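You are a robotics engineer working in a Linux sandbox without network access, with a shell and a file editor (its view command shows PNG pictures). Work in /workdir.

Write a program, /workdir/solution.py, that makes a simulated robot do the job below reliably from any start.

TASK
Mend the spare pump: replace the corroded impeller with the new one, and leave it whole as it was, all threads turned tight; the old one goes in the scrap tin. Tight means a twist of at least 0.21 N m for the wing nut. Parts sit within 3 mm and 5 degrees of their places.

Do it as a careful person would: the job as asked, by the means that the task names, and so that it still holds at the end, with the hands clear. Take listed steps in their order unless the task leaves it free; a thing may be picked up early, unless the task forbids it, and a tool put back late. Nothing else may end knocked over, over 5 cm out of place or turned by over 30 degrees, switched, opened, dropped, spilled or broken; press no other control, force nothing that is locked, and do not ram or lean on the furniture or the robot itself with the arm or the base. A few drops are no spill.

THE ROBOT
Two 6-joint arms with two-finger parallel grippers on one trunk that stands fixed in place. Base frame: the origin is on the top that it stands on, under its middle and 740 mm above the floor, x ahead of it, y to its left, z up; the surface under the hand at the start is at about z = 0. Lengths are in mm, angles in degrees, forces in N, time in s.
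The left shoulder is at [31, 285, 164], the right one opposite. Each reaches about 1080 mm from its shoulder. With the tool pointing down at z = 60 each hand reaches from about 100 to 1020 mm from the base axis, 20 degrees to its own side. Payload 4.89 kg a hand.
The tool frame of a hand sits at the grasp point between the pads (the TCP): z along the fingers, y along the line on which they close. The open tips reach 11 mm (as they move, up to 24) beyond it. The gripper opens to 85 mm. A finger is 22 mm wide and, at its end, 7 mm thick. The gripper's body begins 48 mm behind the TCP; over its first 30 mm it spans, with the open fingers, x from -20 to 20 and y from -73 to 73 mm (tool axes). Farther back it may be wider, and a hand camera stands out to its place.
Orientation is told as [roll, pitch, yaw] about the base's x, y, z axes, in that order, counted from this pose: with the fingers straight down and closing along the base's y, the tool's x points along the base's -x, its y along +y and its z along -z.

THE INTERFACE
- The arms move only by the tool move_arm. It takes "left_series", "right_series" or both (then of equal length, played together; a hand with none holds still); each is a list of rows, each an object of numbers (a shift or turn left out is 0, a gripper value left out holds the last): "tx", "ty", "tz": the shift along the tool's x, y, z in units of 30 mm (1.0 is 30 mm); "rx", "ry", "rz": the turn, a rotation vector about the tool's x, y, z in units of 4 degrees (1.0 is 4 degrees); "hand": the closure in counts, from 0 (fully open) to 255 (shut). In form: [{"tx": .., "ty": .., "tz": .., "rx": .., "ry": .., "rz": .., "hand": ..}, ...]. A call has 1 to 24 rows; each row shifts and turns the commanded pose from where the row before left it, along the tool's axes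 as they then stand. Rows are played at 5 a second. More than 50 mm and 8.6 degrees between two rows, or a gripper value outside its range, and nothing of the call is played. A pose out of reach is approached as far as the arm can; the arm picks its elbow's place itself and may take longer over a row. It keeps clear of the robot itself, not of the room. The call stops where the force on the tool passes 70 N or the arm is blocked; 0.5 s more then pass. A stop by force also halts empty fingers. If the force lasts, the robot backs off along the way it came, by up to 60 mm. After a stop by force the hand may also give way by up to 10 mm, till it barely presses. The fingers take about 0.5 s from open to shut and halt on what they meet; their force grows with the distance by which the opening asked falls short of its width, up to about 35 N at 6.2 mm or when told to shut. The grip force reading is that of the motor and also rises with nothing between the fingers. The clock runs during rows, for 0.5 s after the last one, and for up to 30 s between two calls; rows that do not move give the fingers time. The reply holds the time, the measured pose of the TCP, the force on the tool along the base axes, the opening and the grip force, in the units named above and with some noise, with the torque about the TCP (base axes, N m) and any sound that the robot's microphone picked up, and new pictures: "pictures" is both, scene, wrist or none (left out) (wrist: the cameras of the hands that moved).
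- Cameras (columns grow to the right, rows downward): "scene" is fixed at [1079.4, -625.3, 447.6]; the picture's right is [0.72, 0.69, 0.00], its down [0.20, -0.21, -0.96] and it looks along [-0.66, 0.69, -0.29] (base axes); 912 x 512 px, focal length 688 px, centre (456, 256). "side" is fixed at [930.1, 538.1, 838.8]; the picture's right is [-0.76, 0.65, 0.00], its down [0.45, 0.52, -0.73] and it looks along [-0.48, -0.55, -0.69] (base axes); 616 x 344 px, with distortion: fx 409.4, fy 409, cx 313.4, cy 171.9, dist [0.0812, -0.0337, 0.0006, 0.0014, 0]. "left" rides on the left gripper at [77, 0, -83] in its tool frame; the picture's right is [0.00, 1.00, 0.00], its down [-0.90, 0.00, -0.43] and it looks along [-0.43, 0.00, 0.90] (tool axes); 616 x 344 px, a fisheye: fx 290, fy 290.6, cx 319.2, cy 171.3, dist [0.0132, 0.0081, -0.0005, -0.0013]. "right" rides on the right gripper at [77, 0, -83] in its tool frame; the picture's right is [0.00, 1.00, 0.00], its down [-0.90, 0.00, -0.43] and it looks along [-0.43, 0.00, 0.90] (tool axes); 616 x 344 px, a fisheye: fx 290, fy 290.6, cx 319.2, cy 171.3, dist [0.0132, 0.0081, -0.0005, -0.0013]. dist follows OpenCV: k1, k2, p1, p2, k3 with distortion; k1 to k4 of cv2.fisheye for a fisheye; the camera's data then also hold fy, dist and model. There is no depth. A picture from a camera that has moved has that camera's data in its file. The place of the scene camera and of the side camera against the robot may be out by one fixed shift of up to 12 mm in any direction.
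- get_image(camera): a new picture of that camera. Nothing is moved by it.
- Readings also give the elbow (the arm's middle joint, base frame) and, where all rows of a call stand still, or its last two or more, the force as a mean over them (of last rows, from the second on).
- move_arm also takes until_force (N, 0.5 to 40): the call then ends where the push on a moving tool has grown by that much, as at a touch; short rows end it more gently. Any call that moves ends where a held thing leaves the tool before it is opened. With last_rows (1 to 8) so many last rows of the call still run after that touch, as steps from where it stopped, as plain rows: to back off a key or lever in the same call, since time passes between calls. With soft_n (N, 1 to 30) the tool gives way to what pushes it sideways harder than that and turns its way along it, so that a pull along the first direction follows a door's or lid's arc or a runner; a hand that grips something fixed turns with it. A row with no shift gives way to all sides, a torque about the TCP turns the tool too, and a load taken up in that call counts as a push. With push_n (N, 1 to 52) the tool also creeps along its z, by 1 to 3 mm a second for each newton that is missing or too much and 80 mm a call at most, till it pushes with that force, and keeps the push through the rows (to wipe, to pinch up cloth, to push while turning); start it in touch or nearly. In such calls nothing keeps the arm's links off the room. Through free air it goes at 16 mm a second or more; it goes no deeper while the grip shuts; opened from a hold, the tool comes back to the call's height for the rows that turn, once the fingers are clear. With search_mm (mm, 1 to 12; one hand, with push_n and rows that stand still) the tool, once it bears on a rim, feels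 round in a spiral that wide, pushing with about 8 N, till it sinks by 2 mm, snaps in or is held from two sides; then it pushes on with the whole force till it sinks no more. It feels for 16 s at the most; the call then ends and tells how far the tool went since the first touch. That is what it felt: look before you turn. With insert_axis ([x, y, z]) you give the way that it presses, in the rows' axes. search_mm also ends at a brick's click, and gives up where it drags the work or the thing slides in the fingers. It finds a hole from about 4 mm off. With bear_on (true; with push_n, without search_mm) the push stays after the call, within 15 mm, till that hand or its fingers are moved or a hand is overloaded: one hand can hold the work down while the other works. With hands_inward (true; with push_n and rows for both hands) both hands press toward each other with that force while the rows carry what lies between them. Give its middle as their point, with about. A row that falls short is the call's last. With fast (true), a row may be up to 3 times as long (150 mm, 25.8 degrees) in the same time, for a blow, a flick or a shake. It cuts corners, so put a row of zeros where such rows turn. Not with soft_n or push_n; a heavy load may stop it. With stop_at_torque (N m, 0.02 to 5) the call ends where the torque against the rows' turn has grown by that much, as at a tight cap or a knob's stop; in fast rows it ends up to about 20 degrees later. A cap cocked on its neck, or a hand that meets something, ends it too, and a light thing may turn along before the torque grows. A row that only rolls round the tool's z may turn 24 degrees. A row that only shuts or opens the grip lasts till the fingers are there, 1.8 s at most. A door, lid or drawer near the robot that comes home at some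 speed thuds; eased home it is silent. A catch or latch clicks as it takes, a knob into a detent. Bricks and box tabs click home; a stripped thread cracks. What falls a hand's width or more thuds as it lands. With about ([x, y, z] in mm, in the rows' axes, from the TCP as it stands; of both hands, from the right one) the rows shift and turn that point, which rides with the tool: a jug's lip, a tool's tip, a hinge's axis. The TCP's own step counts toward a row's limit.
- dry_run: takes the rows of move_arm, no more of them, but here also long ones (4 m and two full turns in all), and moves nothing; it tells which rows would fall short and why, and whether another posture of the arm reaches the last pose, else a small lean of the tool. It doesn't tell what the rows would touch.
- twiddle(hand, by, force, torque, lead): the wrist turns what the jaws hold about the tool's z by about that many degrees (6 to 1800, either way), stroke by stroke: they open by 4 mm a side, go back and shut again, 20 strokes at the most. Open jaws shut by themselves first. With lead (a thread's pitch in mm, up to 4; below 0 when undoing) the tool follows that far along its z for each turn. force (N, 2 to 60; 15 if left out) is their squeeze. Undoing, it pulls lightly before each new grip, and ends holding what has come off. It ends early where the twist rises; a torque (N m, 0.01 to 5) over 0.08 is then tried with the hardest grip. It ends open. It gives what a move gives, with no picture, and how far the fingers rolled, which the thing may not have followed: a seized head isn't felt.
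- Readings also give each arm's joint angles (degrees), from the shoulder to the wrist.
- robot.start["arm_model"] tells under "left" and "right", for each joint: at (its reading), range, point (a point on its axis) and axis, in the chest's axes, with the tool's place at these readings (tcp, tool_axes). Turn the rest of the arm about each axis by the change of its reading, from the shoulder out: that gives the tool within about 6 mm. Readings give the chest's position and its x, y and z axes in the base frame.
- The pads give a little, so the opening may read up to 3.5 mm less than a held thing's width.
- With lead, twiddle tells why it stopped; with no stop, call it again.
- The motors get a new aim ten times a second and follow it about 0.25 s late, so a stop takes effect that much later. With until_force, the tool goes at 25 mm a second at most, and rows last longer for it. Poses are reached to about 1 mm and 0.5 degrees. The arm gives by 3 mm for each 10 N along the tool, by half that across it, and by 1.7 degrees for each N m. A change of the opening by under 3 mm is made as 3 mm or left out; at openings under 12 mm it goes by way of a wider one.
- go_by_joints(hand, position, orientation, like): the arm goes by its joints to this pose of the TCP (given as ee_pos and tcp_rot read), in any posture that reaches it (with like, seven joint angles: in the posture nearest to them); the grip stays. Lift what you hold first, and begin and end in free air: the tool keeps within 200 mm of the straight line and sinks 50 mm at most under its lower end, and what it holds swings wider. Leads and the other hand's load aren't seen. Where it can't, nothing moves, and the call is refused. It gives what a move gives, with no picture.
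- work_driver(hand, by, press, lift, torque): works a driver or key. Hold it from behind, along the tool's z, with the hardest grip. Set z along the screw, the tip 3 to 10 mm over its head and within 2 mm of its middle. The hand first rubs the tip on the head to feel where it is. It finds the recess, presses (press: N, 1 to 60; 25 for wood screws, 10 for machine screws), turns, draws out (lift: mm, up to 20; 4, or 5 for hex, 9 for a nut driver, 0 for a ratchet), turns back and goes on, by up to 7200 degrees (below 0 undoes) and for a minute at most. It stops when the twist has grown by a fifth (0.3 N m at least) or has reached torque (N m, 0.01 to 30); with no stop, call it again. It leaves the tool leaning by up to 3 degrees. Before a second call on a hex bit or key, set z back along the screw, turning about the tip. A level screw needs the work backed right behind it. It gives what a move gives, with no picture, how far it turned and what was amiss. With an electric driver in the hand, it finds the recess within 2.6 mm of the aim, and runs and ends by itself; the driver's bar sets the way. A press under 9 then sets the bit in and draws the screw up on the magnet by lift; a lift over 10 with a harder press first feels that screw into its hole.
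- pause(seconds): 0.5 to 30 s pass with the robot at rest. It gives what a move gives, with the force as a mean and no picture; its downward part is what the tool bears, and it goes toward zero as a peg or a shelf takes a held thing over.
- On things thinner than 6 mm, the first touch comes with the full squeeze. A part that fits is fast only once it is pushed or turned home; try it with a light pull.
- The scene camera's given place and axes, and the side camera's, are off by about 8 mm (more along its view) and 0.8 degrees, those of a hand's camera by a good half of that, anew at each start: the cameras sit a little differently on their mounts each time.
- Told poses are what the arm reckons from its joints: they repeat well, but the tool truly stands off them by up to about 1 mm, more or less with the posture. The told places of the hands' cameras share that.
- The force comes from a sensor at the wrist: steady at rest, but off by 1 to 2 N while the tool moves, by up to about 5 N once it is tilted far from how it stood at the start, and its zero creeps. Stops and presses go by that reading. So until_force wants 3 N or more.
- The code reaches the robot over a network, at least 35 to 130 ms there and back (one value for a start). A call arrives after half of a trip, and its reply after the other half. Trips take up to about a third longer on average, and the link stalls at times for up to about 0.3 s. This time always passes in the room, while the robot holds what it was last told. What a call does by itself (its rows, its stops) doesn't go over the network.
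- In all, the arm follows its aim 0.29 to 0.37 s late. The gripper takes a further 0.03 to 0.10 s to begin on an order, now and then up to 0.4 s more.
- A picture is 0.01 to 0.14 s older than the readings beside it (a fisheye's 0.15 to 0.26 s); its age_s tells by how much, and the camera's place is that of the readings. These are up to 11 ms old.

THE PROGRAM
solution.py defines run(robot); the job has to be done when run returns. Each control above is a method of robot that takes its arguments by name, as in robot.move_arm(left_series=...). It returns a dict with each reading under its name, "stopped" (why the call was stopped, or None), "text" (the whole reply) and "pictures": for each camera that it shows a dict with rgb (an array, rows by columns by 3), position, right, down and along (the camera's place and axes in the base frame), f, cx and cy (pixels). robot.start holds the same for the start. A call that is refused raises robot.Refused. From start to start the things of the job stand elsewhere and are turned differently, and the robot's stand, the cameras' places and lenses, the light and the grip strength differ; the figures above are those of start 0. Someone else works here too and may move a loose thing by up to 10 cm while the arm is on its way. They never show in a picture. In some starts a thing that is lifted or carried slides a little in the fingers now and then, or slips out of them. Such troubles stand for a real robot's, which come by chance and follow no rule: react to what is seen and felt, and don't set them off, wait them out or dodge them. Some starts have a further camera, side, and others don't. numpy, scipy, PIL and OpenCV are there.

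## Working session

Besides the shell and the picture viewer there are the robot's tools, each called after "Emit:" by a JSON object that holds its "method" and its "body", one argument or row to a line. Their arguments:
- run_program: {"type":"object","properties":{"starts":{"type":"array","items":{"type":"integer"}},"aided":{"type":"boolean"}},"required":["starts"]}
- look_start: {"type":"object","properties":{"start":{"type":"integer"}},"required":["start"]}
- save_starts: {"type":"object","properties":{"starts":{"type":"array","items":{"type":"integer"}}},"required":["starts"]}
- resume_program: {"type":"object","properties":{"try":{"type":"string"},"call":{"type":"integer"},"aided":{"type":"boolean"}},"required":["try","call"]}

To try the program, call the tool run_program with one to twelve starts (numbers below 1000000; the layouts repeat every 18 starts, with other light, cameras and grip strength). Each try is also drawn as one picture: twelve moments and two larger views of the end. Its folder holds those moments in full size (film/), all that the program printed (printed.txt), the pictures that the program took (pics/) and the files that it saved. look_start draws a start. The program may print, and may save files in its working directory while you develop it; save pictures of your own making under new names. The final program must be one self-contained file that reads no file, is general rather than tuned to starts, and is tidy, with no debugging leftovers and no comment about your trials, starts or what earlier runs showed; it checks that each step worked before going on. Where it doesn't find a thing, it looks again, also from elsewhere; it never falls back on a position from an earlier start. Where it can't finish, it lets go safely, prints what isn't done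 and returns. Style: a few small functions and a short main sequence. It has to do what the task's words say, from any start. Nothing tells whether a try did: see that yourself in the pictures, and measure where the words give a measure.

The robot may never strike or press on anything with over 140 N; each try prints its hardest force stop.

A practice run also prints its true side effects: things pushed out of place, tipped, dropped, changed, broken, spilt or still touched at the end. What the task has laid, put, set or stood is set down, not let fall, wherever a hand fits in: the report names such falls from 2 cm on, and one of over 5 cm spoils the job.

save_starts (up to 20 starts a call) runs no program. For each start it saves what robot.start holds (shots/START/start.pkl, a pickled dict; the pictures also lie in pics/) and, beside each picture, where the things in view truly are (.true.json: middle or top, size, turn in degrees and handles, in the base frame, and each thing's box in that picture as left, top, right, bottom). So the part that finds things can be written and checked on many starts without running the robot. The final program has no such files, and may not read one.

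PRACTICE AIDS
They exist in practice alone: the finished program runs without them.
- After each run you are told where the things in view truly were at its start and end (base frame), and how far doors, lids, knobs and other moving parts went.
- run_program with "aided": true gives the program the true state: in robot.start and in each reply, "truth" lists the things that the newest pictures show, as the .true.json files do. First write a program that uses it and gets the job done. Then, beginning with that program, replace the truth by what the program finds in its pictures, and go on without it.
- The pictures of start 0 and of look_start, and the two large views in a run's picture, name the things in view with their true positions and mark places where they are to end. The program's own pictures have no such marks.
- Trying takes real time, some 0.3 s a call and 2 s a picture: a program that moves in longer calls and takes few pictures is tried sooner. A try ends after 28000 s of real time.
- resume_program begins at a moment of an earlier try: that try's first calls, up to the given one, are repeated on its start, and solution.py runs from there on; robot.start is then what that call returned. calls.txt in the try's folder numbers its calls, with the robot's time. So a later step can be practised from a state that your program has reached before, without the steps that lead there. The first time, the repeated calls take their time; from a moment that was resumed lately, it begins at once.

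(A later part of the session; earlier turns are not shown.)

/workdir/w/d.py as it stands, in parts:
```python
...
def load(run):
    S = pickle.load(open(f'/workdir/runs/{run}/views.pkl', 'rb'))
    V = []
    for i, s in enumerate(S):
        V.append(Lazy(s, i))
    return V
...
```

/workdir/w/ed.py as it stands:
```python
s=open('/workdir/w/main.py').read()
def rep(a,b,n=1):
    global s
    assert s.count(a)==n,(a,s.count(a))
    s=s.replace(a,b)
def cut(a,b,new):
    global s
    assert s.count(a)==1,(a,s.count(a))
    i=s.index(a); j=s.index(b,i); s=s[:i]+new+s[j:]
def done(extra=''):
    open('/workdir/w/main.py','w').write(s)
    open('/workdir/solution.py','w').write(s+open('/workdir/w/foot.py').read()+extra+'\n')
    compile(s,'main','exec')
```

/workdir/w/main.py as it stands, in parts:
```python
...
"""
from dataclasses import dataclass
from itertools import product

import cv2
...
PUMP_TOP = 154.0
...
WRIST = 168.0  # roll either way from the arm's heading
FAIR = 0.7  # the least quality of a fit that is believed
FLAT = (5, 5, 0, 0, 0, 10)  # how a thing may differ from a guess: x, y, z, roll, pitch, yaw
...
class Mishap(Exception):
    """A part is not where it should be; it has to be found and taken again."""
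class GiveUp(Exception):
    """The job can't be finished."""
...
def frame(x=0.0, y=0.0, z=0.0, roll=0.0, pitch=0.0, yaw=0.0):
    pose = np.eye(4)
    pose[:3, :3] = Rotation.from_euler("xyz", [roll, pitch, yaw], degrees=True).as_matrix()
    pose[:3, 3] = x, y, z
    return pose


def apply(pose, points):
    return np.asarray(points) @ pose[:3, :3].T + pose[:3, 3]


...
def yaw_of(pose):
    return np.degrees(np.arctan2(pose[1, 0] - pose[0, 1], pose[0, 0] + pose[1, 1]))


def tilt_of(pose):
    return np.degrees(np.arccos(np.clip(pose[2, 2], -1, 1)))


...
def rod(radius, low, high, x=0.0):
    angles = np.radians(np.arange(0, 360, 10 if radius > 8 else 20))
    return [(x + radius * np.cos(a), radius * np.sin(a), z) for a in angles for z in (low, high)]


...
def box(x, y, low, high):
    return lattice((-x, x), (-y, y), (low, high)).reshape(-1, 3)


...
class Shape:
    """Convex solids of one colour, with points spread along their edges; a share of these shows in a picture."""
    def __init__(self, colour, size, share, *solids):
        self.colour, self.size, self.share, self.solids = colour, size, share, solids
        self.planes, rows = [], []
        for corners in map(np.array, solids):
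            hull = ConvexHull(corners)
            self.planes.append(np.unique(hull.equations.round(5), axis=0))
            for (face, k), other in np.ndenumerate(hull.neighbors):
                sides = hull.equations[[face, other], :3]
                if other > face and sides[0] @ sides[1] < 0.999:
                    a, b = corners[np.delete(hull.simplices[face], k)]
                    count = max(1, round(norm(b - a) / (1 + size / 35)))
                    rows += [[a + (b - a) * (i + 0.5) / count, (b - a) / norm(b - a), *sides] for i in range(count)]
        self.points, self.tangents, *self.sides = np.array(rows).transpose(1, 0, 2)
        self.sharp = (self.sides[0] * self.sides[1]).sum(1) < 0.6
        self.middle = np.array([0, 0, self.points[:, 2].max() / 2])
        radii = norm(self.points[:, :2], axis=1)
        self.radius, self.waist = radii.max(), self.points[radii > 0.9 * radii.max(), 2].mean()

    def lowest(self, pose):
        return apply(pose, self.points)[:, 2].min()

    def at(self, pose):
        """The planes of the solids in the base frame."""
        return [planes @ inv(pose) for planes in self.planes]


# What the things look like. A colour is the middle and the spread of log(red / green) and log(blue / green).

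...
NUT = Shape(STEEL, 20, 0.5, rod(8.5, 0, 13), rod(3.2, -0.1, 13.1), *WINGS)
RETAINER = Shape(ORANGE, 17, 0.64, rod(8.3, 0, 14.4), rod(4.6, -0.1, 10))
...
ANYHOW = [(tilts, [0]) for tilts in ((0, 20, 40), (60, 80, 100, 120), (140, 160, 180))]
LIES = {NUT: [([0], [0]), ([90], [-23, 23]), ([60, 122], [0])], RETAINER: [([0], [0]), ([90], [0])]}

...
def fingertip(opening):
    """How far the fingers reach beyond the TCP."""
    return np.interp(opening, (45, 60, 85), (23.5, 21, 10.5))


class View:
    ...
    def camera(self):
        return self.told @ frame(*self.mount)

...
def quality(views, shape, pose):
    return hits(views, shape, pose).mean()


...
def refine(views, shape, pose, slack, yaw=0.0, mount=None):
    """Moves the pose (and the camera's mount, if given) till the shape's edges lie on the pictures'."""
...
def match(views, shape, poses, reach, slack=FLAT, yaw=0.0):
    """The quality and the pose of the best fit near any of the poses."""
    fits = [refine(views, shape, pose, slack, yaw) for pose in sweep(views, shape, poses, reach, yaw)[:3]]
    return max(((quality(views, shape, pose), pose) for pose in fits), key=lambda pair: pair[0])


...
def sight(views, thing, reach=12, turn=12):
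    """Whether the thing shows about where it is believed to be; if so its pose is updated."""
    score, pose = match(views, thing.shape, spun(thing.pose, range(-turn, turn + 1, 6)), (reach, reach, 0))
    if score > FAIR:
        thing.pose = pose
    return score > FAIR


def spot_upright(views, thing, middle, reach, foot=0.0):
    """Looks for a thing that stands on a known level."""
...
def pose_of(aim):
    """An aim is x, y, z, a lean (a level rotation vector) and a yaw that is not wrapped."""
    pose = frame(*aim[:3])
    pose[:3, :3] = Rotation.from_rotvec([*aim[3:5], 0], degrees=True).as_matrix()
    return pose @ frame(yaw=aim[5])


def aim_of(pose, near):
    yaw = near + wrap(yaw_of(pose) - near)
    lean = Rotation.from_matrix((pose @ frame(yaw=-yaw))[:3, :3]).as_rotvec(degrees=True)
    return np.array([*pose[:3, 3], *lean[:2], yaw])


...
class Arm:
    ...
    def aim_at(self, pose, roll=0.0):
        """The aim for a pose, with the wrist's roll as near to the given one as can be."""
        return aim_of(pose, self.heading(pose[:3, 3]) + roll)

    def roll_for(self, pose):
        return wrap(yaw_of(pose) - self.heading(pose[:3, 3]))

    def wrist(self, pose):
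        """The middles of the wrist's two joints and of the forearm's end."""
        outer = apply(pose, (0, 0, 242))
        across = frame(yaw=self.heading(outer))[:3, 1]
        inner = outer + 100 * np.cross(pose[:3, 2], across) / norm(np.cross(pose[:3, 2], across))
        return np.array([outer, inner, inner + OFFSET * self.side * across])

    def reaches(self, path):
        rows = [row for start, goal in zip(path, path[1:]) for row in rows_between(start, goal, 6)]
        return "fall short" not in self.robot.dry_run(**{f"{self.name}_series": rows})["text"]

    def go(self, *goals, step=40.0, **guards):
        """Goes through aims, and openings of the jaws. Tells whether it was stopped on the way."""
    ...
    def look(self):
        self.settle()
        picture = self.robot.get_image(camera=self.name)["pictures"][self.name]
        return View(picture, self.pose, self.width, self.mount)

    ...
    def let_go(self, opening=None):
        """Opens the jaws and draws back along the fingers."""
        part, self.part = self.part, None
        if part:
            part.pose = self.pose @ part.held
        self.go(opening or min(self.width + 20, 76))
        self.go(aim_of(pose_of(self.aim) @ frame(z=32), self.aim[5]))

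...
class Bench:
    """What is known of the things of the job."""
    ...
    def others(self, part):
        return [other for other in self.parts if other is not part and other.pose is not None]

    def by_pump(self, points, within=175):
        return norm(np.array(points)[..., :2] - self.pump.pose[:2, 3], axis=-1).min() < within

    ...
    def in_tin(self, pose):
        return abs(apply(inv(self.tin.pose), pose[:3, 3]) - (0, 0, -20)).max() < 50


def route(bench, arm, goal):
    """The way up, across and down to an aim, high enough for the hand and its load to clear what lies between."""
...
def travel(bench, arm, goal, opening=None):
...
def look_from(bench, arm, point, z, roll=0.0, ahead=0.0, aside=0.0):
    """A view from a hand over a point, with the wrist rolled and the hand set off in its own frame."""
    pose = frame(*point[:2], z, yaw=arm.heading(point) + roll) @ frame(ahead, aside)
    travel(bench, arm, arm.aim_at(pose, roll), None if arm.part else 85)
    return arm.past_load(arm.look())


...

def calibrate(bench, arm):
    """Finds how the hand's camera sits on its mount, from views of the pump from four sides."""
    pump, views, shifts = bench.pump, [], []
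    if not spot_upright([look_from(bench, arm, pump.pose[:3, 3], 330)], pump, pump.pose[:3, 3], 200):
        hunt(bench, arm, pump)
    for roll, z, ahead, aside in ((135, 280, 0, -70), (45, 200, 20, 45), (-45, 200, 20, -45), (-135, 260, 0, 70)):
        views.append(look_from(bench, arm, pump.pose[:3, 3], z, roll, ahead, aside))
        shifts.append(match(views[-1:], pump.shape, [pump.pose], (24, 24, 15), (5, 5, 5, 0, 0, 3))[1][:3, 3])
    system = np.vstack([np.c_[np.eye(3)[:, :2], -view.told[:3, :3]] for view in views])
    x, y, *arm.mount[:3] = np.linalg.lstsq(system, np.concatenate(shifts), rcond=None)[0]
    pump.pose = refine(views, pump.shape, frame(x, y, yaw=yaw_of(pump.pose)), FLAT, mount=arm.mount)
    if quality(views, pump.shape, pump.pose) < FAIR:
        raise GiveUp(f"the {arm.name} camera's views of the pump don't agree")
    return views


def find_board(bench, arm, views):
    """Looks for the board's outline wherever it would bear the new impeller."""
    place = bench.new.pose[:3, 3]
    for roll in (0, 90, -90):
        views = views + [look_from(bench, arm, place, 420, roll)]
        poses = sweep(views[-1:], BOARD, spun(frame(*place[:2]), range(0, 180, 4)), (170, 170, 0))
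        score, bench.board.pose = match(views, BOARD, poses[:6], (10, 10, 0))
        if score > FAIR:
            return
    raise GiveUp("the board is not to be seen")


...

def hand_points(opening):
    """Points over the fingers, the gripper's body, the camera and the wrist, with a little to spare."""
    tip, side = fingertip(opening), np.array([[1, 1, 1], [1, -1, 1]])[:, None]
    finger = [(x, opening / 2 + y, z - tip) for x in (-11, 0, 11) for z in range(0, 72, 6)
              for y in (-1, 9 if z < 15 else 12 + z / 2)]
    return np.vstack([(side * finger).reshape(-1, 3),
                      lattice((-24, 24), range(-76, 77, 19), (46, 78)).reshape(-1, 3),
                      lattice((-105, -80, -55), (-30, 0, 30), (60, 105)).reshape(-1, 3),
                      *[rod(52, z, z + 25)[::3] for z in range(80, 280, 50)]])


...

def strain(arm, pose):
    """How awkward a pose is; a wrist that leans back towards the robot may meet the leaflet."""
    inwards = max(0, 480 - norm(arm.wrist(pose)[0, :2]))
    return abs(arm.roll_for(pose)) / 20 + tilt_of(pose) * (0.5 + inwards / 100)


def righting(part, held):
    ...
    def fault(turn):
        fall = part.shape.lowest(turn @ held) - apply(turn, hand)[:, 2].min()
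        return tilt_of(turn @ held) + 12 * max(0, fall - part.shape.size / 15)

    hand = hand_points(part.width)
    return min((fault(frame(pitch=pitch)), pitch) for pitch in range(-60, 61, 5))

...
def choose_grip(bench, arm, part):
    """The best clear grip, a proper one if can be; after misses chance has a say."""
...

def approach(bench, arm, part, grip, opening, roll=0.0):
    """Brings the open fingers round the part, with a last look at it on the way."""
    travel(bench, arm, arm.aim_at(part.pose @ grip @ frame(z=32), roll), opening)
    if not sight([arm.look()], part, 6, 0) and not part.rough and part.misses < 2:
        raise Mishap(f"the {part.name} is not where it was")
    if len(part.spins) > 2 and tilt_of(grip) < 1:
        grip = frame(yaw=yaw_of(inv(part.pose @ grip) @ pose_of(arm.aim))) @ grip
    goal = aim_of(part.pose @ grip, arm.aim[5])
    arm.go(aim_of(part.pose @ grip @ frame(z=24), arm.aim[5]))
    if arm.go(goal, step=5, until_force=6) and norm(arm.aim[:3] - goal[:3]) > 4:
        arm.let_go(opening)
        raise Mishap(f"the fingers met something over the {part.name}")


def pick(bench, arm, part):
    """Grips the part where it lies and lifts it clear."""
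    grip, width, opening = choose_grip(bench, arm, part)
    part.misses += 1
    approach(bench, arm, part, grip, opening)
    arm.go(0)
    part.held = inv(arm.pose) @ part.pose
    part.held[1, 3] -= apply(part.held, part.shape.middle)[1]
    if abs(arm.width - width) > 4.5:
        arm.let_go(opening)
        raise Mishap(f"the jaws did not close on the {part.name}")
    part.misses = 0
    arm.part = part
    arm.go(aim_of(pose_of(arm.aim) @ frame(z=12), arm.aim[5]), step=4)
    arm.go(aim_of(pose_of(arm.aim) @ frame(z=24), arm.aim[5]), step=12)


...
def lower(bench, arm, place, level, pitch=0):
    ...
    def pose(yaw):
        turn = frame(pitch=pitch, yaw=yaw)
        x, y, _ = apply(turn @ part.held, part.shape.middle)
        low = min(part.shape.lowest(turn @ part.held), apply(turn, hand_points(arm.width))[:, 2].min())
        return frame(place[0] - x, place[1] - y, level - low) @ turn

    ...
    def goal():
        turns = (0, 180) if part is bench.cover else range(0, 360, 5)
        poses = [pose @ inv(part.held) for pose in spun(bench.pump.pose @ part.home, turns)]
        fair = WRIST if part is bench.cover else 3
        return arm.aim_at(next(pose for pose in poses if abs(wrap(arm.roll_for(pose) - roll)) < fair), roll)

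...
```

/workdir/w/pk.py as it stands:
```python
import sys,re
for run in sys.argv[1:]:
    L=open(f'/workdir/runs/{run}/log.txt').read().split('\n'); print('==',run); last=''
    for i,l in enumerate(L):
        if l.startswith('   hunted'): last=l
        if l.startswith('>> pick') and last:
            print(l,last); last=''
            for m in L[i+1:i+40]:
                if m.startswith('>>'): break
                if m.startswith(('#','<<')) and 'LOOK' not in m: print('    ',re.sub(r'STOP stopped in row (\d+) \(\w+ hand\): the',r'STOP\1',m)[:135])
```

View /workdir/runs/026_start16/film.png

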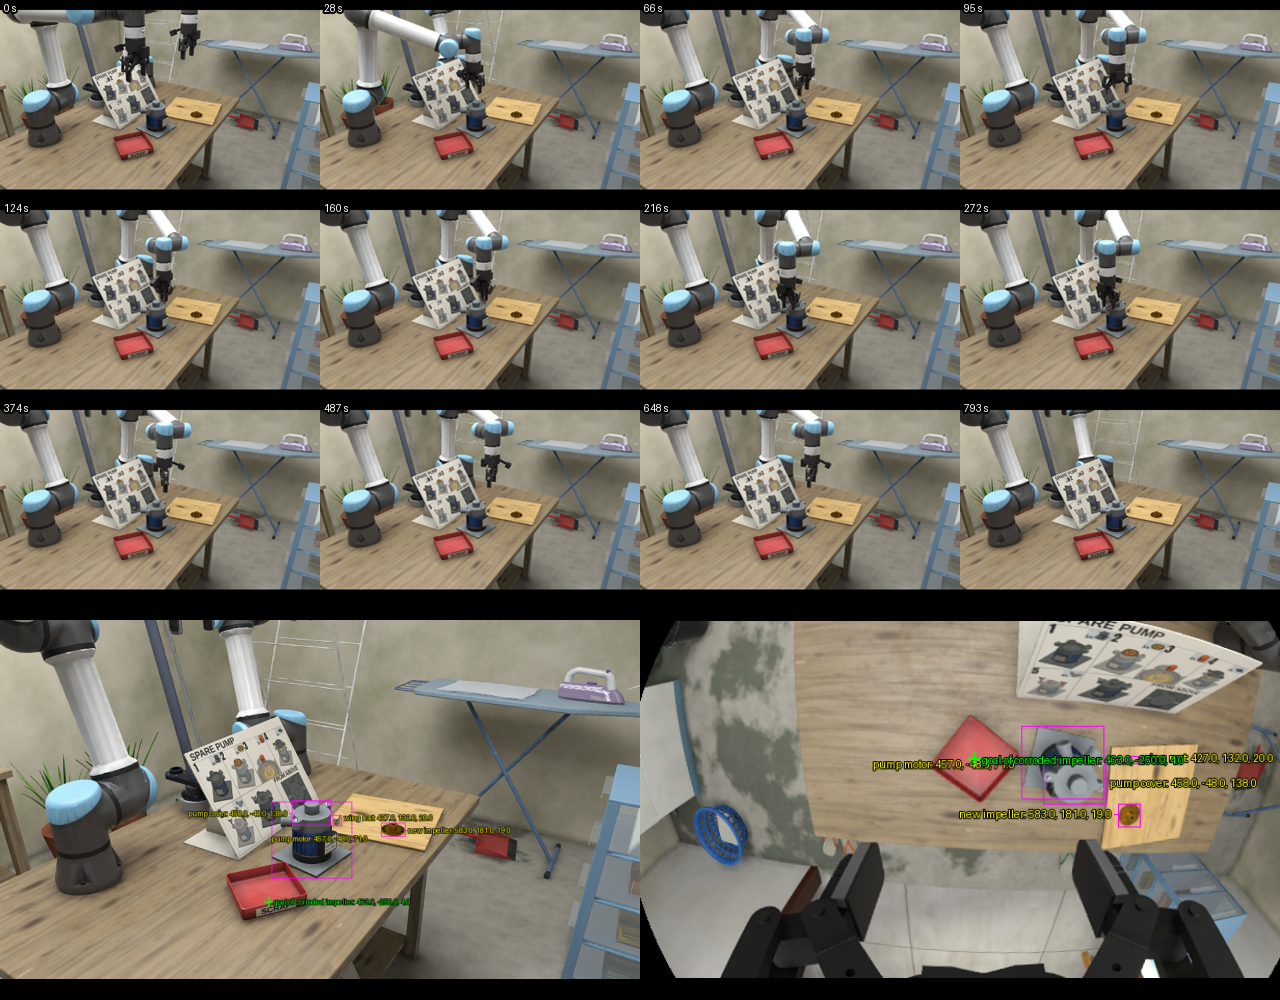

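```bash
cd /workdir/w; grep -n -B22 -A3 "fingers met something over the shaft" ../runs/026_start17/log.txt | cut -c1-190 | sed -n 1,75p; grep -n "BOARD" ../runs/026_start17/log.txt | cut -c1-150
```

```text
318->> has_slid left new impeller
319-   match NEW_IMPELLER [50] q 0.89 [425.1 37.9 162.7 y-136.8 t0.1] 0.1s
320-   match PUMP_OPEN [50] q 1.12 [425.3 37.9 0.0 y103.2 t0.0] 0.1s
321-#278 602s l 1 p 424.9 37.8 183.9 r 0.1 0.1 -31.6 F -0.8 0.1 0.0 T 0.01 w 23.7 
322-#279 606s l 17 p 425.5 37.6 143.4 r 0.1 0.1 -31.6 F -0.5 -0.1 1.0 T 0.0 w 23.7 STOP stopped in row 17 (left hand): the force on the tool changed by as muc
323->> confirm left new impeller
324-#280 607s l 1 p 425.5 37.6 143.4 r 0.1 0.1 -31.6 F -0.7 0.2 0.8 T -0.01 w 42.0 
325-#281 608s l 1 p 425.1 37.6 174.8 r 0.1 0.1 -31.6 F -1.1 -0.4 0.4 T -0.03 w 42.0 
326-#283 LOOK 51 425.1 37.8 175.5 motor 424 37 71 y103 t0 | impeller 425 37 122 y-38 t0
327-   match NEW_IMPELLER [51] q 0.85 [425.4 37.8 112.0 y-156.4 t0.0] 0.3s
328->> move left shaft retainer
329-#284 612s l 9 p 281.3 99.8 78.9 r -0.1 0.2 -35.2 F -0.9 0.0 1.0 T 0.0 w 85.3 
330-#286 LOOK 52 281.3 99.9 78.7 cover 295 195 25 y103 t0 | retainer 269 108 17 y103 t0 | nut 200 151 20 y-78 t0 | nut 229 96 20 y172 t0 | sleeve 301 3 -268 y135 t0
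331-   match RETAINER [52] q 1.01 [269.2 108.5 9.0 y109.6 t0.0] 0.3s
332->> pick left shaft retainer
333-#287 617s l 9 p 269.8 108.0 69.2 r 0.1 0.1 -40.2 F -1.0 0.0 1.7 T -0.01 w 35.1 
334-#289 LOOK 53 269.8 108.1 69.1 cover 295 195 25 y103 t0 | retainer 269 108 17 y103 t0 | nut 200 151 20 y-78 t0 | nut 229 96 20 y172 t0 | sleeve 301 3 -268 y135 t0
335-   match RETAINER [53] q 0.90 [269.3 108.5 9.0 y109.6 t0.0] 0.1s
336-#290 620s l 1 p 269.8 108.2 61.6 r 0.1 0.0 -40.2 F -1.1 -0.3 1.0 T 0.0 w 35.1 
337-#291 621s l 5 p 270.1 108.1 53.0 r 0.0 0.0 -40.2 F -1.2 -0.7 0.6 T 0.0 w 35.1 STOP stopped in row 4 (left hand): the force on the tool changed by as much
338-#292 622s l 1 p 269.9 108.1 53.5 r 0.1 0.0 -40.2 F -1.1 -0.5 0.8 T 0.01 w 35.1 
339-#293 623s l 1 p 268.7 108.1 85.2 r 0.1 0.0 -40.2 F -1.0 -0.1 0.7 T -0.04 w 35.1 
340:<< pick Mishap: the fingers met something over the shaft retainer
341-   held [-0.0 0.0 -28.2 y150.4 t0.2]
342->> hunt left shaft retainer
343-#294 629s l 24 p 276.6 68.9 230.2 r 0.1 -0.2 99.8 F -0.8 0.3 1.1 T -0.01 w 85.3 
344-#296 LOOK 54 276.6 68.9 230.2 motor 424 37 71 y103 t0 | impeller 425 37 122 y-38 t0 | cover 295 195 25 y103 t0 | retainer 268 108 17 y103 t0 | nut 200 151 20 y-78 t0 | nut 229 96 20 y171
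345-#297 634s l 15 p 230.1 102.0 230.1 r -0.1 0.1 9.8 F -1.0 -0.7 1.0 T -0.02 w 85.3 
346-#299 LOOK 55 230.1 101.9 230.1 motor 424 37 71 y103 t0 | impeller 425 37 122 y-38 t0 | cover 295 195 25 y103 t0 | retainer 268 108 17 y103 t0 | nut 200 151 20 y-78 t0 | nut 229 96 20 y17
347-#300 639s l 15 p 262.3 148.2 229.5 r 0.2 -0.1 -80.4 F -1.8 -0.5 1.0 T -0.02 w 85.3 
348-#302 LOOK 56 262.3 148.2 229.5 motor 424 37 71 y103 t0 | impeller 425 37 122 y-38 t0 | cover 295 195 25 y103 t0 | retainer 268 108 17 y103 t0 | nut 200 151 20 y-78 t0 | nut 229 96 20 y17
349-#303 644s l 15 p 309.3 115.0 230.1 r 0.2 -0.2 -170.2 F -1.4 0.0 1.1 T 0.0 w 85.3 
350-#305 LOOK 57 309.2 115.0 230.2 motor 424 37 71 y103 t0 | impeller 425 37 122 y-38 t0 | cover 295 195 25 y103 t0 | retainer 268 108 17 y103 t0 | nut 200 151 20 y-78 t0 | nut 229 96 20 y17
351-   tumbled 269 109 8 -> [269.2 108.9 9.5 y-120.3 t2.2] q 1.13 e 8.9 5s
352-   hunted [269.2 108.6 9.0 y58.0 t0.0]
353->> pick left shaft retainer
354-#306 654s l 21 p 269.2 108.9 69.4 r 0.1 0.2 -62.2 F -1.1 0.1 1.3 T -0.01 w 35.6 
355-#308 LOOK 58 269.3 108.9 69.5 cover 295 195 25 y103 t0 | retainer 268 108 17 y103 t0 | nut 200 151 20 y-78 t0 | nut 229 96 20 y171 t0
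356-   match RETAINER [58] q 0.81 [269.4 108.4 9.0 y57.9 t0.0] 0.1s
357-#309 656s l 1 p 269.3 109.0 61.1 r 0.1 0.1 -62.2 F -1.3 -0.6 1.3 T 0.0 w 35.6 
358-#310 658s l 5 p 269.6 109.0 48.0 r 0.1 0.0 -62.2 F -0.7 -0.3 1.6 T -0.01 w 35.6 STOP stopped in row 5 (left hand): the force on the tool changed by as much
359-#311 659s l 1 p 269.9 108.7 48.0 r 0.1 0.1 -62.2 F -0.7 -0.1 2.1 T -0.01 w 35.6 
360-#312 660s l 1 p 268.9 108.6 80.1 r 0.2 0.0 -62.2 F -0.9 -0.5 0.4 T -0.02 w 35.6 
361:<< pick Mishap: the fingers met something over the shaft retainer
362-   held [-0.0 0.0 -28.2 y150.4 t0.2]
363->> hunt left shaft retainer
364-#313 665s l 24 p 275.1 71.2 230.0 r 0.1 -0.1 91.9 F -0.9 0.0 0.8 T -0.01 w 35.6 
47:   match BOARD [0, 8, 9, 10, 11, 12] q 1.13 [195.2 212.8 0.0 y136.7 t0.0] 0.6s
```

```bash
cd /workdir/w; python3 pk.py 026_start12 | cut -c1-160 | tail -42; grep -n "BOARD" ../runs/026_start12/log.txt | cut -c1-150
```

```text
     #714 1719s l 11 p 493.7 34.7 59.1 r -1.3 -5.6 166.7 F 0.2 -0.5 -1.2 T 0.02 w 49.3 
     #717 1721s l 1 p 492.7 34.2 50.8 r -1.8 -5.5 164.6 F -0.1 -0.4 -0.5 T 0.0 w 49.3 
     #718 1723s l 5 p 491.1 35.8 30.5 r -1.8 -5.5 164.6 F -0.7 -0.5 0.6 T 0.0 w 49.3 STOP5 force on the tool changed by as much
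     #719 1724s l 1 p 491.4 34.3 34.6 r -1.1 -5.3 164.6 F -1.1 -1.9 8.1 T 0.04 w 16.0 
     #720 1726s l 1 p 491.4 34.3 34.7 r -1.1 -5.3 164.6 F -0.2 0.4 -1.8 T 0.01 w 49.6 
     #721 1727s l 1 p 493.4 34.4 62.8 r -1.6 -5.2 164.7 F -0.3 -1.0 -1.2 T -0.02 w 49.6 
     << pick Mishap: the jaws did not close on the wing nut
>> pick left wing nut    hunted [489.4 42.7 23.1 y-96.7 t141.5]
     #739 1792s l 24 p 514.9 51.0 129.8 r -11.6 14.7 -18.8 F -1.0 -0.5 -0.3 T -0.01 w 33.3 
     #740 1793s l 2 p 514.7 50.3 63.7 r -20.8 24.2 -22.0 F -1.1 -1.6 -0.9 T -0.09 w 33.3 
     #743 1796s l 1 p 510.2 49.3 56.4 r -20.7 24.2 -22.0 F -1.8 -1.6 -1.0 T -0.07 w 33.3 
     #744 1798s l 5 p 500.8 45.7 40.6 r -20.6 24.2 -21.9 F -1.2 -0.5 0.0 T -0.02 w 33.3 STOP5 force on the tool changed by as much
     #745 1798s l 1 p 500.9 45.7 40.6 r -20.7 24.2 -22.0 F -1.8 -1.4 -0.5 T -0.05 w 33.3 
     #746 1800s l 1 p 516.7 51.9 68.1 r -20.7 24.1 -22.0 F -1.7 -1.2 -1.8 T -0.06 w 33.3 
     << pick Mishap: the fingers met something over the wing nut
>> pick left wing nut    hunted [489.3 42.5 23.2 y-95.6 t141.7]
     #760 1859s l 24 p 520.6 46.9 128.3 r -11.3 14.4 -18.7 F -1.7 -1.3 -0.4 T -0.02 w 33.3 
     #761 1860s l 2 p 521.3 46.9 60.0 r -19.8 24.1 -21.6 F -0.8 -1.7 -1.1 T -0.11 w 33.3 
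     #764 1862s l 1 p 516.6 46.0 53.3 r -19.9 24.2 -22.5 F -1.5 -1.3 -0.9 T -0.07 w 33.3 
     #765 1864s l 5 p 509.3 43.7 40.4 r -19.9 24.2 -22.5 F -1.1 -0.2 -0.7 T -0.01 w 32.6 STOP5 force on the tool changed by as much
     #766 1865s l 1 p 509.3 43.7 40.5 r -19.9 24.2 -22.5 F -1.3 -0.9 -1.0 T -0.05 w 32.6 
     #767 1866s l 1 p 524.8 48.6 67.8 r -19.9 24.2 -22.5 F -1.4 -1.0 -1.3 T -0.06 w 33.3 
     << pick Mishap: the fingers met something over the wing nut
>> pick left wing nut    hunted [489.4 42.6 23.1 y-97.8 t141.9]
     #781 1924s l 24 p 508.9 42.4 229.7 r -0.3 0.0 19.8 F 0.4 0.0 -0.5 T 0.0 w 84.7 
     #782 1930s l 21 p 497.7 34.1 63.2 r -1.8 -6.8 139.1 F 0.6 0.2 -0.3 T 0.07 w 50.0 
     #785 1933s l 1 p 497.0 34.8 55.0 r -1.8 -6.7 139.1 F 0.9 0.9 0.3 T 0.1 w 50.0 
     #786 1934s l 5 p 494.7 37.4 30.9 r -2.0 -6.8 139.0 F -0.1 0.1 -1.1 T 0.02 w 50.0 
     #787 1936s l 1 p 495.1 36.2 33.7 r -1.9 -7.0 139.0 F -3.8 -1.3 6.1 T 0.02 w 15.6 
     #788 1937s l 1 p 495.0 36.2 33.7 r -2.0 -7.0 139.0 F 0.4 0.6 -1.5 T 0.01 w 49.6 
     #789 1938s l 1 p 497.5 34.0 62.8 r -1.8 -7.0 139.1 F 1.0 0.3 -2.4 T 0.08 w 49.6 
     << pick Mishap: the jaws did not close on the wing nut
>> pick left wing nut    hunted [508.7 41.3 19.7 y177.1 t147.5]
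     #803 1993s l 16 p 509.2 30.8 61.4 r 0.3 11.1 -94.1 F -0.5 4.5 3.7 T 0.01 w 49.3 
     #806 1996s l 1 p 506.3 31.3 52.1 r 0.1 12.4 -93.9 F -3.5 2.6 1.3 T -0.23 w 49.3 
     #807 1997s l 5 p 506.3 33.1 38.8 r -0.3 13.8 -94.2 F 0.0 0.4 -1.3 T -0.03 w 49.3 STOP5 force on the tool changed by as much
     #808 1998s l 1 p 507.2 33.1 39.1 r -0.2 14.0 -94.1 F -2.4 -0.2 -1.0 T -0.22 w 49.3 
     #809 1999s l 1 p 506.0 26.8 68.8 r -0.4 14.2 -94.3 F -3.1 1.5 -4.0 T -0.21 w 49.3 
     << pick Mishap: the fingers met something over the wing nut
     << move GiveUp: the wing nut keeps getting away
     #810 2000s r 2 p 353.9 -322.5 579.8 r 0.3 -0.1 -7.0 F 0.1 0.6 0.8 T -0.04 w 42.8 
     #811 2005s l 19 p 269.5 175.7 585.1 r 1.3 0.7 -22.6 F 0.2 0.0 -1.2 T 0.0 w 49.3 
48:   match BOARD [0, 8, 9, 10, 11, 12] q 1.16 [528.9 197.9 0.0 y101.0 t0.0] 1.1s
```

```bash
cd /workdir/w; cp main.py main_v3.py; cat > e1.py <<'E'
from ed import *
rep("from dataclasses import dataclass\n", "from dataclasses import dataclass\nfrom functools import cache\n")
rep('''        self.colour, self.size, self.share, self.solids = colour, size, share, solids
        self.planes, rows = [], []
''','''        self.colour, self.size, self.share, self.solids = colour, size, share, solids
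        self.corners, self.planes, rows = np.vstack(solids), [], []
''')
rep('''        return apply(pose, self.points)[:, 2].min()

    def at(self, pose):
        """The planes of the solids in the base frame."""
        return [planes @ inv(pose) for planes in self.planes]
''','''        return apply(pose, self.corners)[:, 2].min()

    def at(self, pose):
        """The planes of the solids in the base frame."""
        return [planes @ inv(pose) for planes in self.planes]

    def encloses(self, pose, points, depth):
        """Whether any of the points lies that deep in one of the solids."""
        points = apply(inv(pose), points)
        points = points[((points > self.corners.min(0)) & (points < self.corners.max(0))).all(1)]
        return any(((points @ planes[:, :3].T + planes[:, 3]).max(1) < -depth).any() for planes in self.planes)
''')
rep("LIES = {NUT: [([0], [0]), ([90], [-23, 23]), ([60, 122], [0])], RETAINER: [([0], [0]), ([90], [0])]}",
    "LIES = {NUT: [([0], [0]), ([90], [-23, 23]), ([60, 122], [0]), ([180], [0])], RETAINER: [([0], [0]), ([90], [0])]}")
cut('def calibrate(', 'def find_board(', '''def calibrate(bench, arm):
    """Finds how the hand's camera sits on its mount, from views of the pump from four sides."""
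    pump = bench.pump
    for turn in (0, 25, -25):
        arm.mount[:], views, shifts = 0, [], []
        spot_upright([look_from(bench, arm, pump.pose[:3, 3], 330, 3 * turn)], pump, pump.pose[:3, 3], 200)
        for roll, z, ahead, aside in ((135, 280, 0, -70), (45, 200, 20, 45), (-45, 200, 20, -45), (-135, 260, 0, 70)):
            views.append(look_from(bench, arm, pump.pose[:3, 3], z, roll + turn, ahead, aside))
            shifts.append(match(views[-1:], pump.shape, [pump.pose], (24, 24, 15), (5, 5, 5, 0, 0, 3))[1][:3, 3])
        system = np.vstack([np.c_[np.eye(3)[:, :2], -view.told[:3, :3]] for view in views])
        x, y, *arm.mount[:3] = np.linalg.lstsq(system, np.concatenate(shifts), rcond=None)[0]
        pose = refine(views, pump.shape, frame(x, y, yaw=yaw_of(pump.pose)), FLAT, mount=arm.mount)
        if quality(views, pump.shape, pose) > FAIR:
            pump.pose = pose
            return views
    raise GiveUp(f"the {arm.name} camera's views of the pump don't agree")


''')
cut('def hand_points(', 'def strain(', '''@cache
def hand_shape(opening):
    """The fingers, the gripper's body, the wrist and the camera."""
    profiles = ((0, 0), (8, 0), (8, 18), (0, 18)), ((0, 18), (19, 18), (45, 70), (0, 70))
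    fingers = [[(x, side * (opening / 2 + y), z - fingertip(opening)) for x in (-11, 11) for y, z in profile]
               for profile in profiles for side in (1, -1)]
    return Shape(None, 250, 0, *fingers, box(24, 76, 46, 80), rod(44, 72, 280), apply(frame(-70), box(36, 30, 60, 120)))


def is_clear(bench, arm, part, pose, opening, floor):
    """Whether the open hand gets to a pose, from above and then along its fingers, without meeting anything."""
    hand = hand_shape(round(opening))
    if hand.lowest(pose) < floor or abs(arm.roll_for(pose)) > WRIST:
        return False
    path = [arm.aim, *route(bench, arm, arm.aim_at(pose @ frame(z=32))), arm.aim_at(pose)]
    things = [bench.pump, bench.board, *bench.others(part), *[bench.tin] * (not bench.in_tin(frame(*pose[:2, 3])))]
    edges = np.vstack([apply(thing.pose, thing.shape.points) for thing in things])
    for step in map(pose_of, [*np.linspace(path[-1], path[-2], 3), *np.linspace(path[-2], path[-3], 10)]):
        points = apply(step, np.vstack([hand.points, hand.corners]))
        if hand.encloses(step, edges, 0) or any(thing.shape.encloses(thing.pose, points, 2.6) for thing in things):
            return False
    return tilt_of(pose) < 2 or (all(joint[2] > 75 + PUMP_TOP * bench.by_pump(joint, 140) for joint in arm.wrist(pose))
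                                 and arm.reaches(path))


''')
rep('''        fall = part.shape.lowest(turn @ held) - apply(turn, hand)[:, 2].min()
        return tilt_of(turn @ held) + 12 * max(0, fall - part.shape.size / 15)

    hand = hand_points(part.width)
''','''        fall = part.shape.lowest(turn @ held) - hand_shape(part.width).lowest(turn)
        return tilt_of(turn @ held) + 12 * max(0, fall - part.shape.size / 15)

''')
rep("apply(turn, hand_points(arm.width))[:, 2].min())", "hand_shape(round(arm.width)).lowest(turn))")
cut('def approach(', 'def pick(', '''def feel(arm, goal, step, force):
    """Goes to an aim slowly, and comes back if the hand meets something on the way."""
    start = arm.aim
    if arm.go(goal, step=step, until_force=force) and norm(arm.aim[:3] - goal[:3]) > 4:
        arm.go(start)
        raise Mishap("the hand met something on its way")


def approach(bench, arm, part, grip, opening, roll=0.0):
    """Brings the open fingers round the part, with a last look at it on the way."""
    near = arm.aim_at(part.pose @ grip @ frame(z=32), roll)
    if near[2] < PUMP_TOP and bench.by_pump(near):
        travel(bench, arm, [arm.aim, *route(bench, arm, near)][-2], opening)
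        feel(arm, near, 20, 12)
    else:
        travel(bench, arm, near, opening)
    if not sight([arm.look()], part, 6, 0) and not part.rough and part.misses < 2:
        raise Mishap(f"the {part.name} is not where it was")
    if len(part.spins) > 2 and tilt_of(grip) < 1:
        grip = frame(yaw=yaw_of(inv(part.pose @ grip) @ pose_of(arm.aim))) @ grip
    arm.go(aim_of(part.pose @ grip @ frame(z=24), arm.aim[5]))
    feel(arm, aim_of(part.pose @ grip, arm.aim[5]), 5, 6)


''')
rep("    if abs(arm.width - width) > 4.5:\n        arm.let_go(opening)\n        raise Mishap(f\"the jaws",
    "    if not min(width, part.width) - 4.5 < arm.width < width + 4.5:  # a rough grip may roll the part\n        arm.let_go(opening)\n        raise Mishap(f\"the jaws")
done()
E
python3 e1.py; grep -n "hand_points" main.py foot.py *.py | head; cat ev.py | head -40; cat hs.py | head -40
```

```text
e1.py:46:cut('def hand_points(', 'def strain(', '''@cache
e1.py:75:    hand = hand_points(part.width)
e1.py:80:rep("apply(turn, hand_points(arm.width))[:, 2].min())", "hand_shape(round(arm.width)).lowest(turn))")
main_v2.py:644:def hand_points(opening):
main_v2.py:657:    points = np.vstack([apply(grip @ frame(z=back), hand_points(opening)) for back in (0, 16, 32)])
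main_v2.py:753:    points = np.vstack([apply(part.held, part.shape.points), hand_points(arm.width)])
main_v3.py:710:def hand_points(opening):
main_v3.py:725:    points = np.vstack([apply(pose_of(aim), hand_points(opening)) for aim in way])
main_v3.py:747:    hand = hand_points(part.width)
main_v3.py:836:        low = min(part.shape.lowest(turn @ part.held), apply(turn, hand_points(arm.width))[:, 2].min())
import os,sys,time,importlib; sys.path.insert(0,'/workdir/w')
from hs import *
from multiprocessing import Pool
def cases(names):
    seen=set()
    for pat in ('019_start114','02[0-9]_*'):
        for h in hunts(pat):
            t=h['truth']
            if not t or t['centre'][2]<0 or not isinstance(h['thing'],Part): continue
            key=(h['run'],h['name'],tuple(np.round(np.array(t['centre'])/4)),h['first'] if '114' in h['run'] else 0)
            if key in seen or not any(n in h['name'] for n in names): continue
            seen.add(key); yield h
def prep(h):
    V=[]
    for v in h['V'][:4]:
        w=View(v.d['pic'],v.d['hand'],v.d['width'],v.d['mount']); w.no=v.no; w.d=v.d; V.append(w)
    mid=np.mean([v.d['hand'][:3,3] for v in V],0)
    return V,mid
def one(i):
    h=C[i]; V,mid=prep(h); t=h['truth']; part=h['thing']; t0=time.time(); reach=150 if mid[2]<260 else 280
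    if os.environ.get("CAND"): X.TRUE=np.array(t["centre"])
    ok=X.find(V,part,mid,reach,h['bench'])
    e=norm(apply(part.pose,part.shape.middle)-t['centre']); dt=tilt_of(part.pose)-t['tilt']
    far=abs(np.array(t['centre'])-mid)[:2].max()>reach
    good=ok and e<3.5 and abs(dt)<8
    return good,f"{'ok ' if good else 'far' if far and not ok else 'MISS' if not ok else 'WRONG'} {i} {h['run']} {h['first']} {h['name']} true {f(t['centre'],0)} y{t['yaw']:.0f} t{t['tilt']} | e {e:.1f} y{yaw_of(part.pose):.0f} t{tilt_of(part.pose):.0f} q {quality(V,part.shape,part.pose):.2f} {time.time()-t0:.0f}s {getattr(X,'note','')}"
if __name__=='__main__':
    X=importlib.import_module(sys.argv[1]); C=list(cases(sys.argv[2].split(',')))
    idx=[int(a) for a in sys.argv[3:]] or range(len(C)); cv2.setNumThreads(1)
    with Pool(2) as p:
        R=[]
        for g,l in p.imap(one,idx): print(l,flush=True); R.append(g)
    print(sum(R),'of',len(R))
import sys,glob; sys.path.insert(0,'/workdir/w')
from d import *
TN={'wing nut':'wing nut','cover':'pump cover','shaft retainer':'shaft retainer','corroded impeller':'corroded impeller','new impeller':'new impeller','pump':'pump motor','scrap tin':'scrap tin'}
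def hunts(pat):
    for d in sorted(glob.glob(f'/workdir/runs/{pat}/hunts.pkl')):
        run=d.split('/')[-2]; V=load(run)
        for h in pickle.load(open(d,'rb')):
            h['run'],h['V']=run,V[h['first']:h.get('end')]
            st=pickle.loads(h['state']); b=Bench()
            for t,(sh,vs) in zip([b.pump,b.board,b.tin]+b.parts,st['things']):
                t.shape=getattr(M,sh); vars(t).update({k:v for k,v in vs.items() if k in('pose','held','threaded')})
            h['bench']=b; h['thing']=([b.pump,b.board,b.tin]+b.parts)[h['no']]
            ts=[t for v in h['V'][:4] for t in tru(v,TN[h['name']])] or [t for v in h['V'] for t in tru(v,TN[h['name']])]
            if h['name']=='wing nut':
                o=[n for n in b.nuts if n is not h['thing']][0]
                ts=[t for t in ts if norm(np.array(t['centre'])-apply(o.pose,NUT.middle))>8]
            h['truth']=ts[0] if ts else None
            yield h
if __name__=='__main__':
    for h in hunts(sys.argv[1]):
        t=h['truth']; mid=apply(h['pose'],h['thing'].shape.middle)
        print(h['run'],h['first'],len(h['V']),h['name'],'last',f(h['thing'].pose[:3,3],0),'| true',t and (f(t['centre'],0),t['yaw'],t['tilt']),'| got',f(mid,0),f'y{yaw_of(h["pose"]):.0f} t{tilt_of(h["pose"]):.0f}', '| pump',f(h['bench'].pump.pose[:2,3],0))
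```

```bash
cd /workdir/w; cat > e2.py <<'E'
from ed import *
rep('''        self.points, self.tangents, *self.sides = np.array(rows).transpose(1, 0, 2)
''','''        rows = np.array(rows)
        self.points, self.tangents, *self.sides = rows[~self.buried(rows[:, 0], 0.15)].transpose(1, 0, 2)
''')
cut('    def encloses(', '# What the things look like', '''    def buried(self, points, depth):
        """Which of the points lie that deep in one of the solids."""
        return np.any([(points @ planes[:, :3].T + planes[:, 3]).max(1) < -depth for planes in self.planes], axis=0)

    def encloses(self, pose, points, depth):
        points = apply(inv(pose), points)
        return self.buried(points[((points > self.corners.min(0)) & (points < self.corners.max(0))).all(1)], depth).any()


''')
done()
E
python3 e2.py; cat > tg6.py <<'E'
from ev import *
import pickle, main_v3 as O
class R:
    start=pickle.load(open('/workdir/shots/0/start.pkl','rb'))
    def dry_run(s,**k): return {'text':'ok'}
def loadstate(fn, mod):
    st=pickle.load(open(fn,'rb')); b=mod.Bench()
    for t,(sh,vs) in zip([b.pump,b.board,b.tin]+b.parts,st['things']):
        t.shape=getattr(mod,sh); vars(t).update({k:v for k,v in vs.items() if k in('pose','held','threaded','misses')})
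    arms=[mod.Arm(R(),n) for n in('left','right')]
    for a,d in zip(arms,st['arms']): a.aim=d['aim']
    return b,arms
def picks(pat):
    for d in sorted(glob.glob(f'/workdir/runs/{pat}/log.txt')):
        n=0
        for l in open(d):
            if l.startswith('#'): n=int(l.split()[0][1:])
            if l.startswith('>> pick'): yield d[:-7],n,l.split()[2],' '.join(l.split()[3:])
def one(a):
    d,n,side,name=a; out=[]
    fn=next((f for k in range(3) for f in [f'{d}state{n+k}.pkl'] if os.path.exists(f)),None)
    if not fn: return 'no state'
    for mod in (O,M):
        b,arms=loadstate(fn,mod); arm=arms[side=='right']
        part=min((p for p in b.parts if p.name==name and p.pose is not None),key=lambda p:norm(p.pose[:2,3]-arm.aim[:2])+500*p.threaded); t=time.time()
        try: g,w,o=mod.choose_grip(b,arm,part); s=f'{"R" if part.rough else "P"} tilt {tilt_of(part.pose@g):.0f} yaw {yaw_of(part.pose@g):.0f} phi {tilt_of(g):.0f} w {w} {o}'
        except mod.GiveUp: s='NONE'
        out+=[s,time.time()-t]
    return f"{'same' if out[0]==out[2] else 'DIFF'} {d.split('/')[3]} {n} {name} {f(part.pose[:3,3],0)} t{tilt_of(part.pose):.0f} r{norm(part.pose[:2,3]-b.pump.pose[:2,3]):.0f} | {out[0]} {out[1]:.0f}s | {out[2]} {out[3]:.0f}s"
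if __name__=='__main__':
    with Pool(2) as p:
        R_=list(p.imap(one,[a for pat in sys.argv[1:] for a in picks(pat)]))
    print(sum(r.startswith('same') for r in R_),'same of',len(R_))
    for r in R_:
        if not r.startswith('same'): print(r)
E
timeout 560 python3 tg6.py '023_*' '026_*'
```

```text
110 same of 137
DIFF 026_start12 363 new impeller 414 210 27 t177 r326 | R tilt 61 yaw -3 phi 120 w 66 82 2s | R tilt 60 yaw 28 phi 120 w 66 82 2s
DIFF 026_start12 649 wing nut 480 39 23 t139 r143 | R tilt 42 yaw -175 phi 105 w 17 33 2s | R tilt 55 yaw 2 phi 90 w 17 24 1s
DIFF 026_start12 670 wing nut 480 39 23 t141 r143 | R tilt 44 yaw -173 phi 105 w 17 33 2s | R tilt 58 yaw 4 phi 90 w 17 24 1s
DIFF 026_start12 691 wing nut 480 39 23 t141 r143 | R tilt 44 yaw -174 phi 105 w 17 33 2s | R tilt 31 yaw -171 phi 120 w 17 24 1s
DIFF 026_start12 712 wing nut 480 39 23 t140 r143 | R tilt 6 yaw 166 phi 135 w 33.5 49.5 2s | R tilt 44 yaw 7 phi 105 w 17 24 1s
DIFF 026_start12 734 wing nut 489 43 23 t141 r144 | R tilt 21 yaw 165 phi 135 w 17 33 2s | R tilt 21 yaw 165 phi 135 w 17 24 1s
DIFF 026_start12 758 wing nut 489 43 23 t142 r144 | R tilt 31 yaw -17 phi 120 w 17 33 1s | R tilt 21 yaw 165 phi 135 w 17 24 1s
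DIFF 026_start12 779 wing nut 489 43 23 t142 r144 | R tilt 7 yaw 139 phi 135 w 33.5 49.5 1s | R tilt 7 yaw -41 phi 135 w 33.5 49.5 1s
DIFF 026_start16 157 wing nut 444 47 8 t87 r95 | R tilt 27 yaw -30 phi 60 w 33.5 49.5 2s | NONE 1s
DIFF 026_start16 178 wing nut 452 37 9 t91 r84 | R tilt 1 yaw -67 phi 90 w 33.5 49.5 1s | R tilt 16 yaw -67 phi 75 w 33.5 49.5 1s
DIFF 026_start16 198 wing nut 452 38 8 t89 r84 | R tilt 2 yaw -65 phi 90 w 33.5 49.5 1s | R tilt 14 yaw -65 phi 75 w 33.5 49.5 1s
DIFF 026_start16 218 wing nut 452 37 8 t88 r84 | R tilt 13 yaw -66 phi 75 w 33.5 49.5 1s | R tilt 28 yaw -66 phi 60 w 33.5 49.5 1s
DIFF 026_start16 240 wing nut 450 35 8 t86 r82 | R tilt 26 yaw -61 phi 60 w 33.5 49.5 2s | R tilt 41 yaw 119 phi 45 w 33.5 40.5 1s
DIFF 026_start16 262 wing nut 446 35 10 t93 r82 | R tilt 3 yaw -59 phi 90 w 33.5 49.5 1s | NONE 1s
DIFF 026_start16 283 wing nut 449 36 8 t93 r83 | R tilt 3 yaw -52 phi 90 w 33.5 49.5 1s | NONE 1s
DIFF 026_start17 156 wing nut 365 24 0 t0 r62 | R tilt 30 yaw 18 phi 30 w 33.5 49.5 6s | R tilt 45 yaw -162 phi 45 w 33.5 49.5 2s
DIFF 026_start17 286 shaft retainer 269 109 9 t0 r171 | P tilt 0 yaw -40 phi 0 w 17 35 0s | P tilt 0 yaw -25 phi 0 w 17 35 0s
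DIFF 026_start17 305 shaft retainer 269 109 9 t0 r171 | P tilt 0 yaw -62 phi 0 w 17 35 0s | P tilt 0 yaw -32 phi 0 w 17 35 0s
DIFF 026_start5 184 shaft retainer 408 51 129 t103 r28 | R tilt 13 yaw 89 phi 90 w 17 33 2s | R tilt 14 yaw 90 phi 90 w 17 33 2s
DIFF 026_start5 205 shaft retainer 407 50 129 t105 r28 | R tilt 15 yaw 90 phi 90 w 17 33 2s | R tilt 16 yaw 90 phi 90 w 17 33 2s
DIFF 026_start7 197 shaft retainer 457 41 24 t177 r64 | R tilt 33 yaw -89 phi 150 w 17 33 7s | R tilt 63 yaw 91 phi 120 w 17 33 2s
DIFF 026_start8 536 wing nut 381 9 9 t90 r127 | R tilt 30 yaw -138 phi 120 w 33.5 49.5 5s | R tilt 45 yaw -138 phi 135 w 33.5 49.5 1s
DIFF 026_start8 560 wing nut 376 13 9 t90 r132 | R tilt 0 yaw -97 phi 90 w 33.5 49.5 1s | R tilt 45 yaw 83 phi 45 w 33.5 49.5 1s
DIFF 026_start8 580 wing nut 376 13 6 t85 r133 | R tilt 10 yaw -98 phi 75 w 33.5 49.5 1s | R tilt 55 yaw 82 phi 30 w 33.5 49.5 1s
DIFF 026_start8 601 wing nut 376 12 8 t88 r132 | R tilt 2 yaw -97 phi 90 w 33.5 49.5 1s | R tilt 58 yaw 83 phi 30 w 33.5 40.5 0s
DIFF 026_start8 623 wing nut 366 9 8 t88 r141 | R tilt 2 yaw -85 phi 90 w 33.5 49.5 1s | R tilt 13 yaw 95 phi 75 w 33.5 49.5 1s
DIFF 026_start8 931 wing nut 428 -94 8 t90 r104 | R tilt 15 yaw -70 phi 75 w 33.5 49.5 1s | R tilt 30 yaw -70 phi 60 w 33.5 49.5 1s
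```

```bash
cd /workdir/w; cat > tg7.py <<'E'
from tg6 import *
def why(run,n,name):
    d=f'/workdir/runs/{run}/'
    fn=next(f for k in range(3) for f in [f'{d}state{n+k}.pkl'] if os.path.exists(f))
    b,arms=loadstate(fn,O); arm=arms[0]
    part=min((p for p in b.parts if p.name==name and p.pose is not None),key=lambda p:norm(p.pose[:2,3]-arm.aim[:2])+500*p.threaded)
    g,w,o=O.choose_grip(b,arm,part); pose=part.pose@g
    b,arms=loadstate(fn,M); arm=arms[0]
    hand=hand_shape(round(o)); print(run,n,'low',hand.lowest(pose),part.shape.lowest(part.pose))
    path = [arm.aim, *route(b, arm, arm.aim_at(pose @ frame(z=32))), arm.aim_at(pose)]
    for k,step in enumerate(map(pose_of, [*np.linspace(path[-1], path[-2], 3), *np.linspace(path[-2], path[-3], 10)])):
        for t in [b.pump,b.board]:
            e=apply(inv(step)@t.pose,t.shape.points); m=hand.buried(e,0)
            if m.any():
                dep=max(d for d in np.arange(0,30,.5) if hand.buried(e,d).any())
                print(k,t.name,m.sum(),'hand',f(e[m].mean(0),0),'thing',f(t.shape.points[m].mean(0),0),'depth',dep)
for a in (('026_start16',157),('026_start16',178),('026_start16',218),('026_start16',240),('026_start17',156),('026_start8',536),('026_start8',560),('026_start8',931)): why(*a,'wing nut')
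why('026_start7',197,'shaft retainer')
E
python3 tg7.py
```

```text
026_start16 157 low 5.852671811185502 0.0
0 pump 7 hand 18 -62 37 thing 41 66 73 depth 1.5
0 board 1 hand -11 33 -19 thing -140 109 9 depth 0.0
026_start16 178 low 1.418580612231409 0.0
0 pump 222 hand 37 -1 94 thing 64 8 119 depth 10.5
1 pump 189 hand 37 -3 81 thing 63 9 122 depth 10.0
2 pump 25 hand 37 -13 69 thing 58 18 126 depth 2.0
3 pump 25 hand 37 -13 69 thing 58 18 126 depth 2.0
026_start16 218 low 4.350229560431053 0.0
0 pump 1 hand 5 -33 -22 thing 74 50 8 depth 0.0
026_start16 240 low 5.970880682844296 1.7763568394002505e-15
0 pump 2 hand -9 -31 -22 thing 74 51 8 depth 0.5
026_start17 156 low 3.6236116251337194 -0.09999999999999822
0 pump 4 hand -6 1 -21 thing 0 74 8 depth 2.5
026_start8 536 low 4.944746606256544 -1.7763568394002505e-15
0 pump 30 hand -20 69 50 thing -39 63 83 depth 5.0
026_start8 560 low 1.7194754356262862 1.7763568394002505e-15
0 pump 71 hand -4 70 67 thing 26 68 92 depth 12.0
1 pump 83 hand -4 70 59 thing 26 68 100 depth 12.5
2 pump 44 hand -6 70 49 thing 28 69 106 depth 7.0
3 pump 44 hand -6 70 49 thing 28 69 106 depth 7.0
026_start8 931 low 1.4938451267932855 0.0
0 pump 47 hand -94 25 62 thing -39 61 111 depth 4.0
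026_start7 197 low 9.433751054962773 8.999999999999998
```

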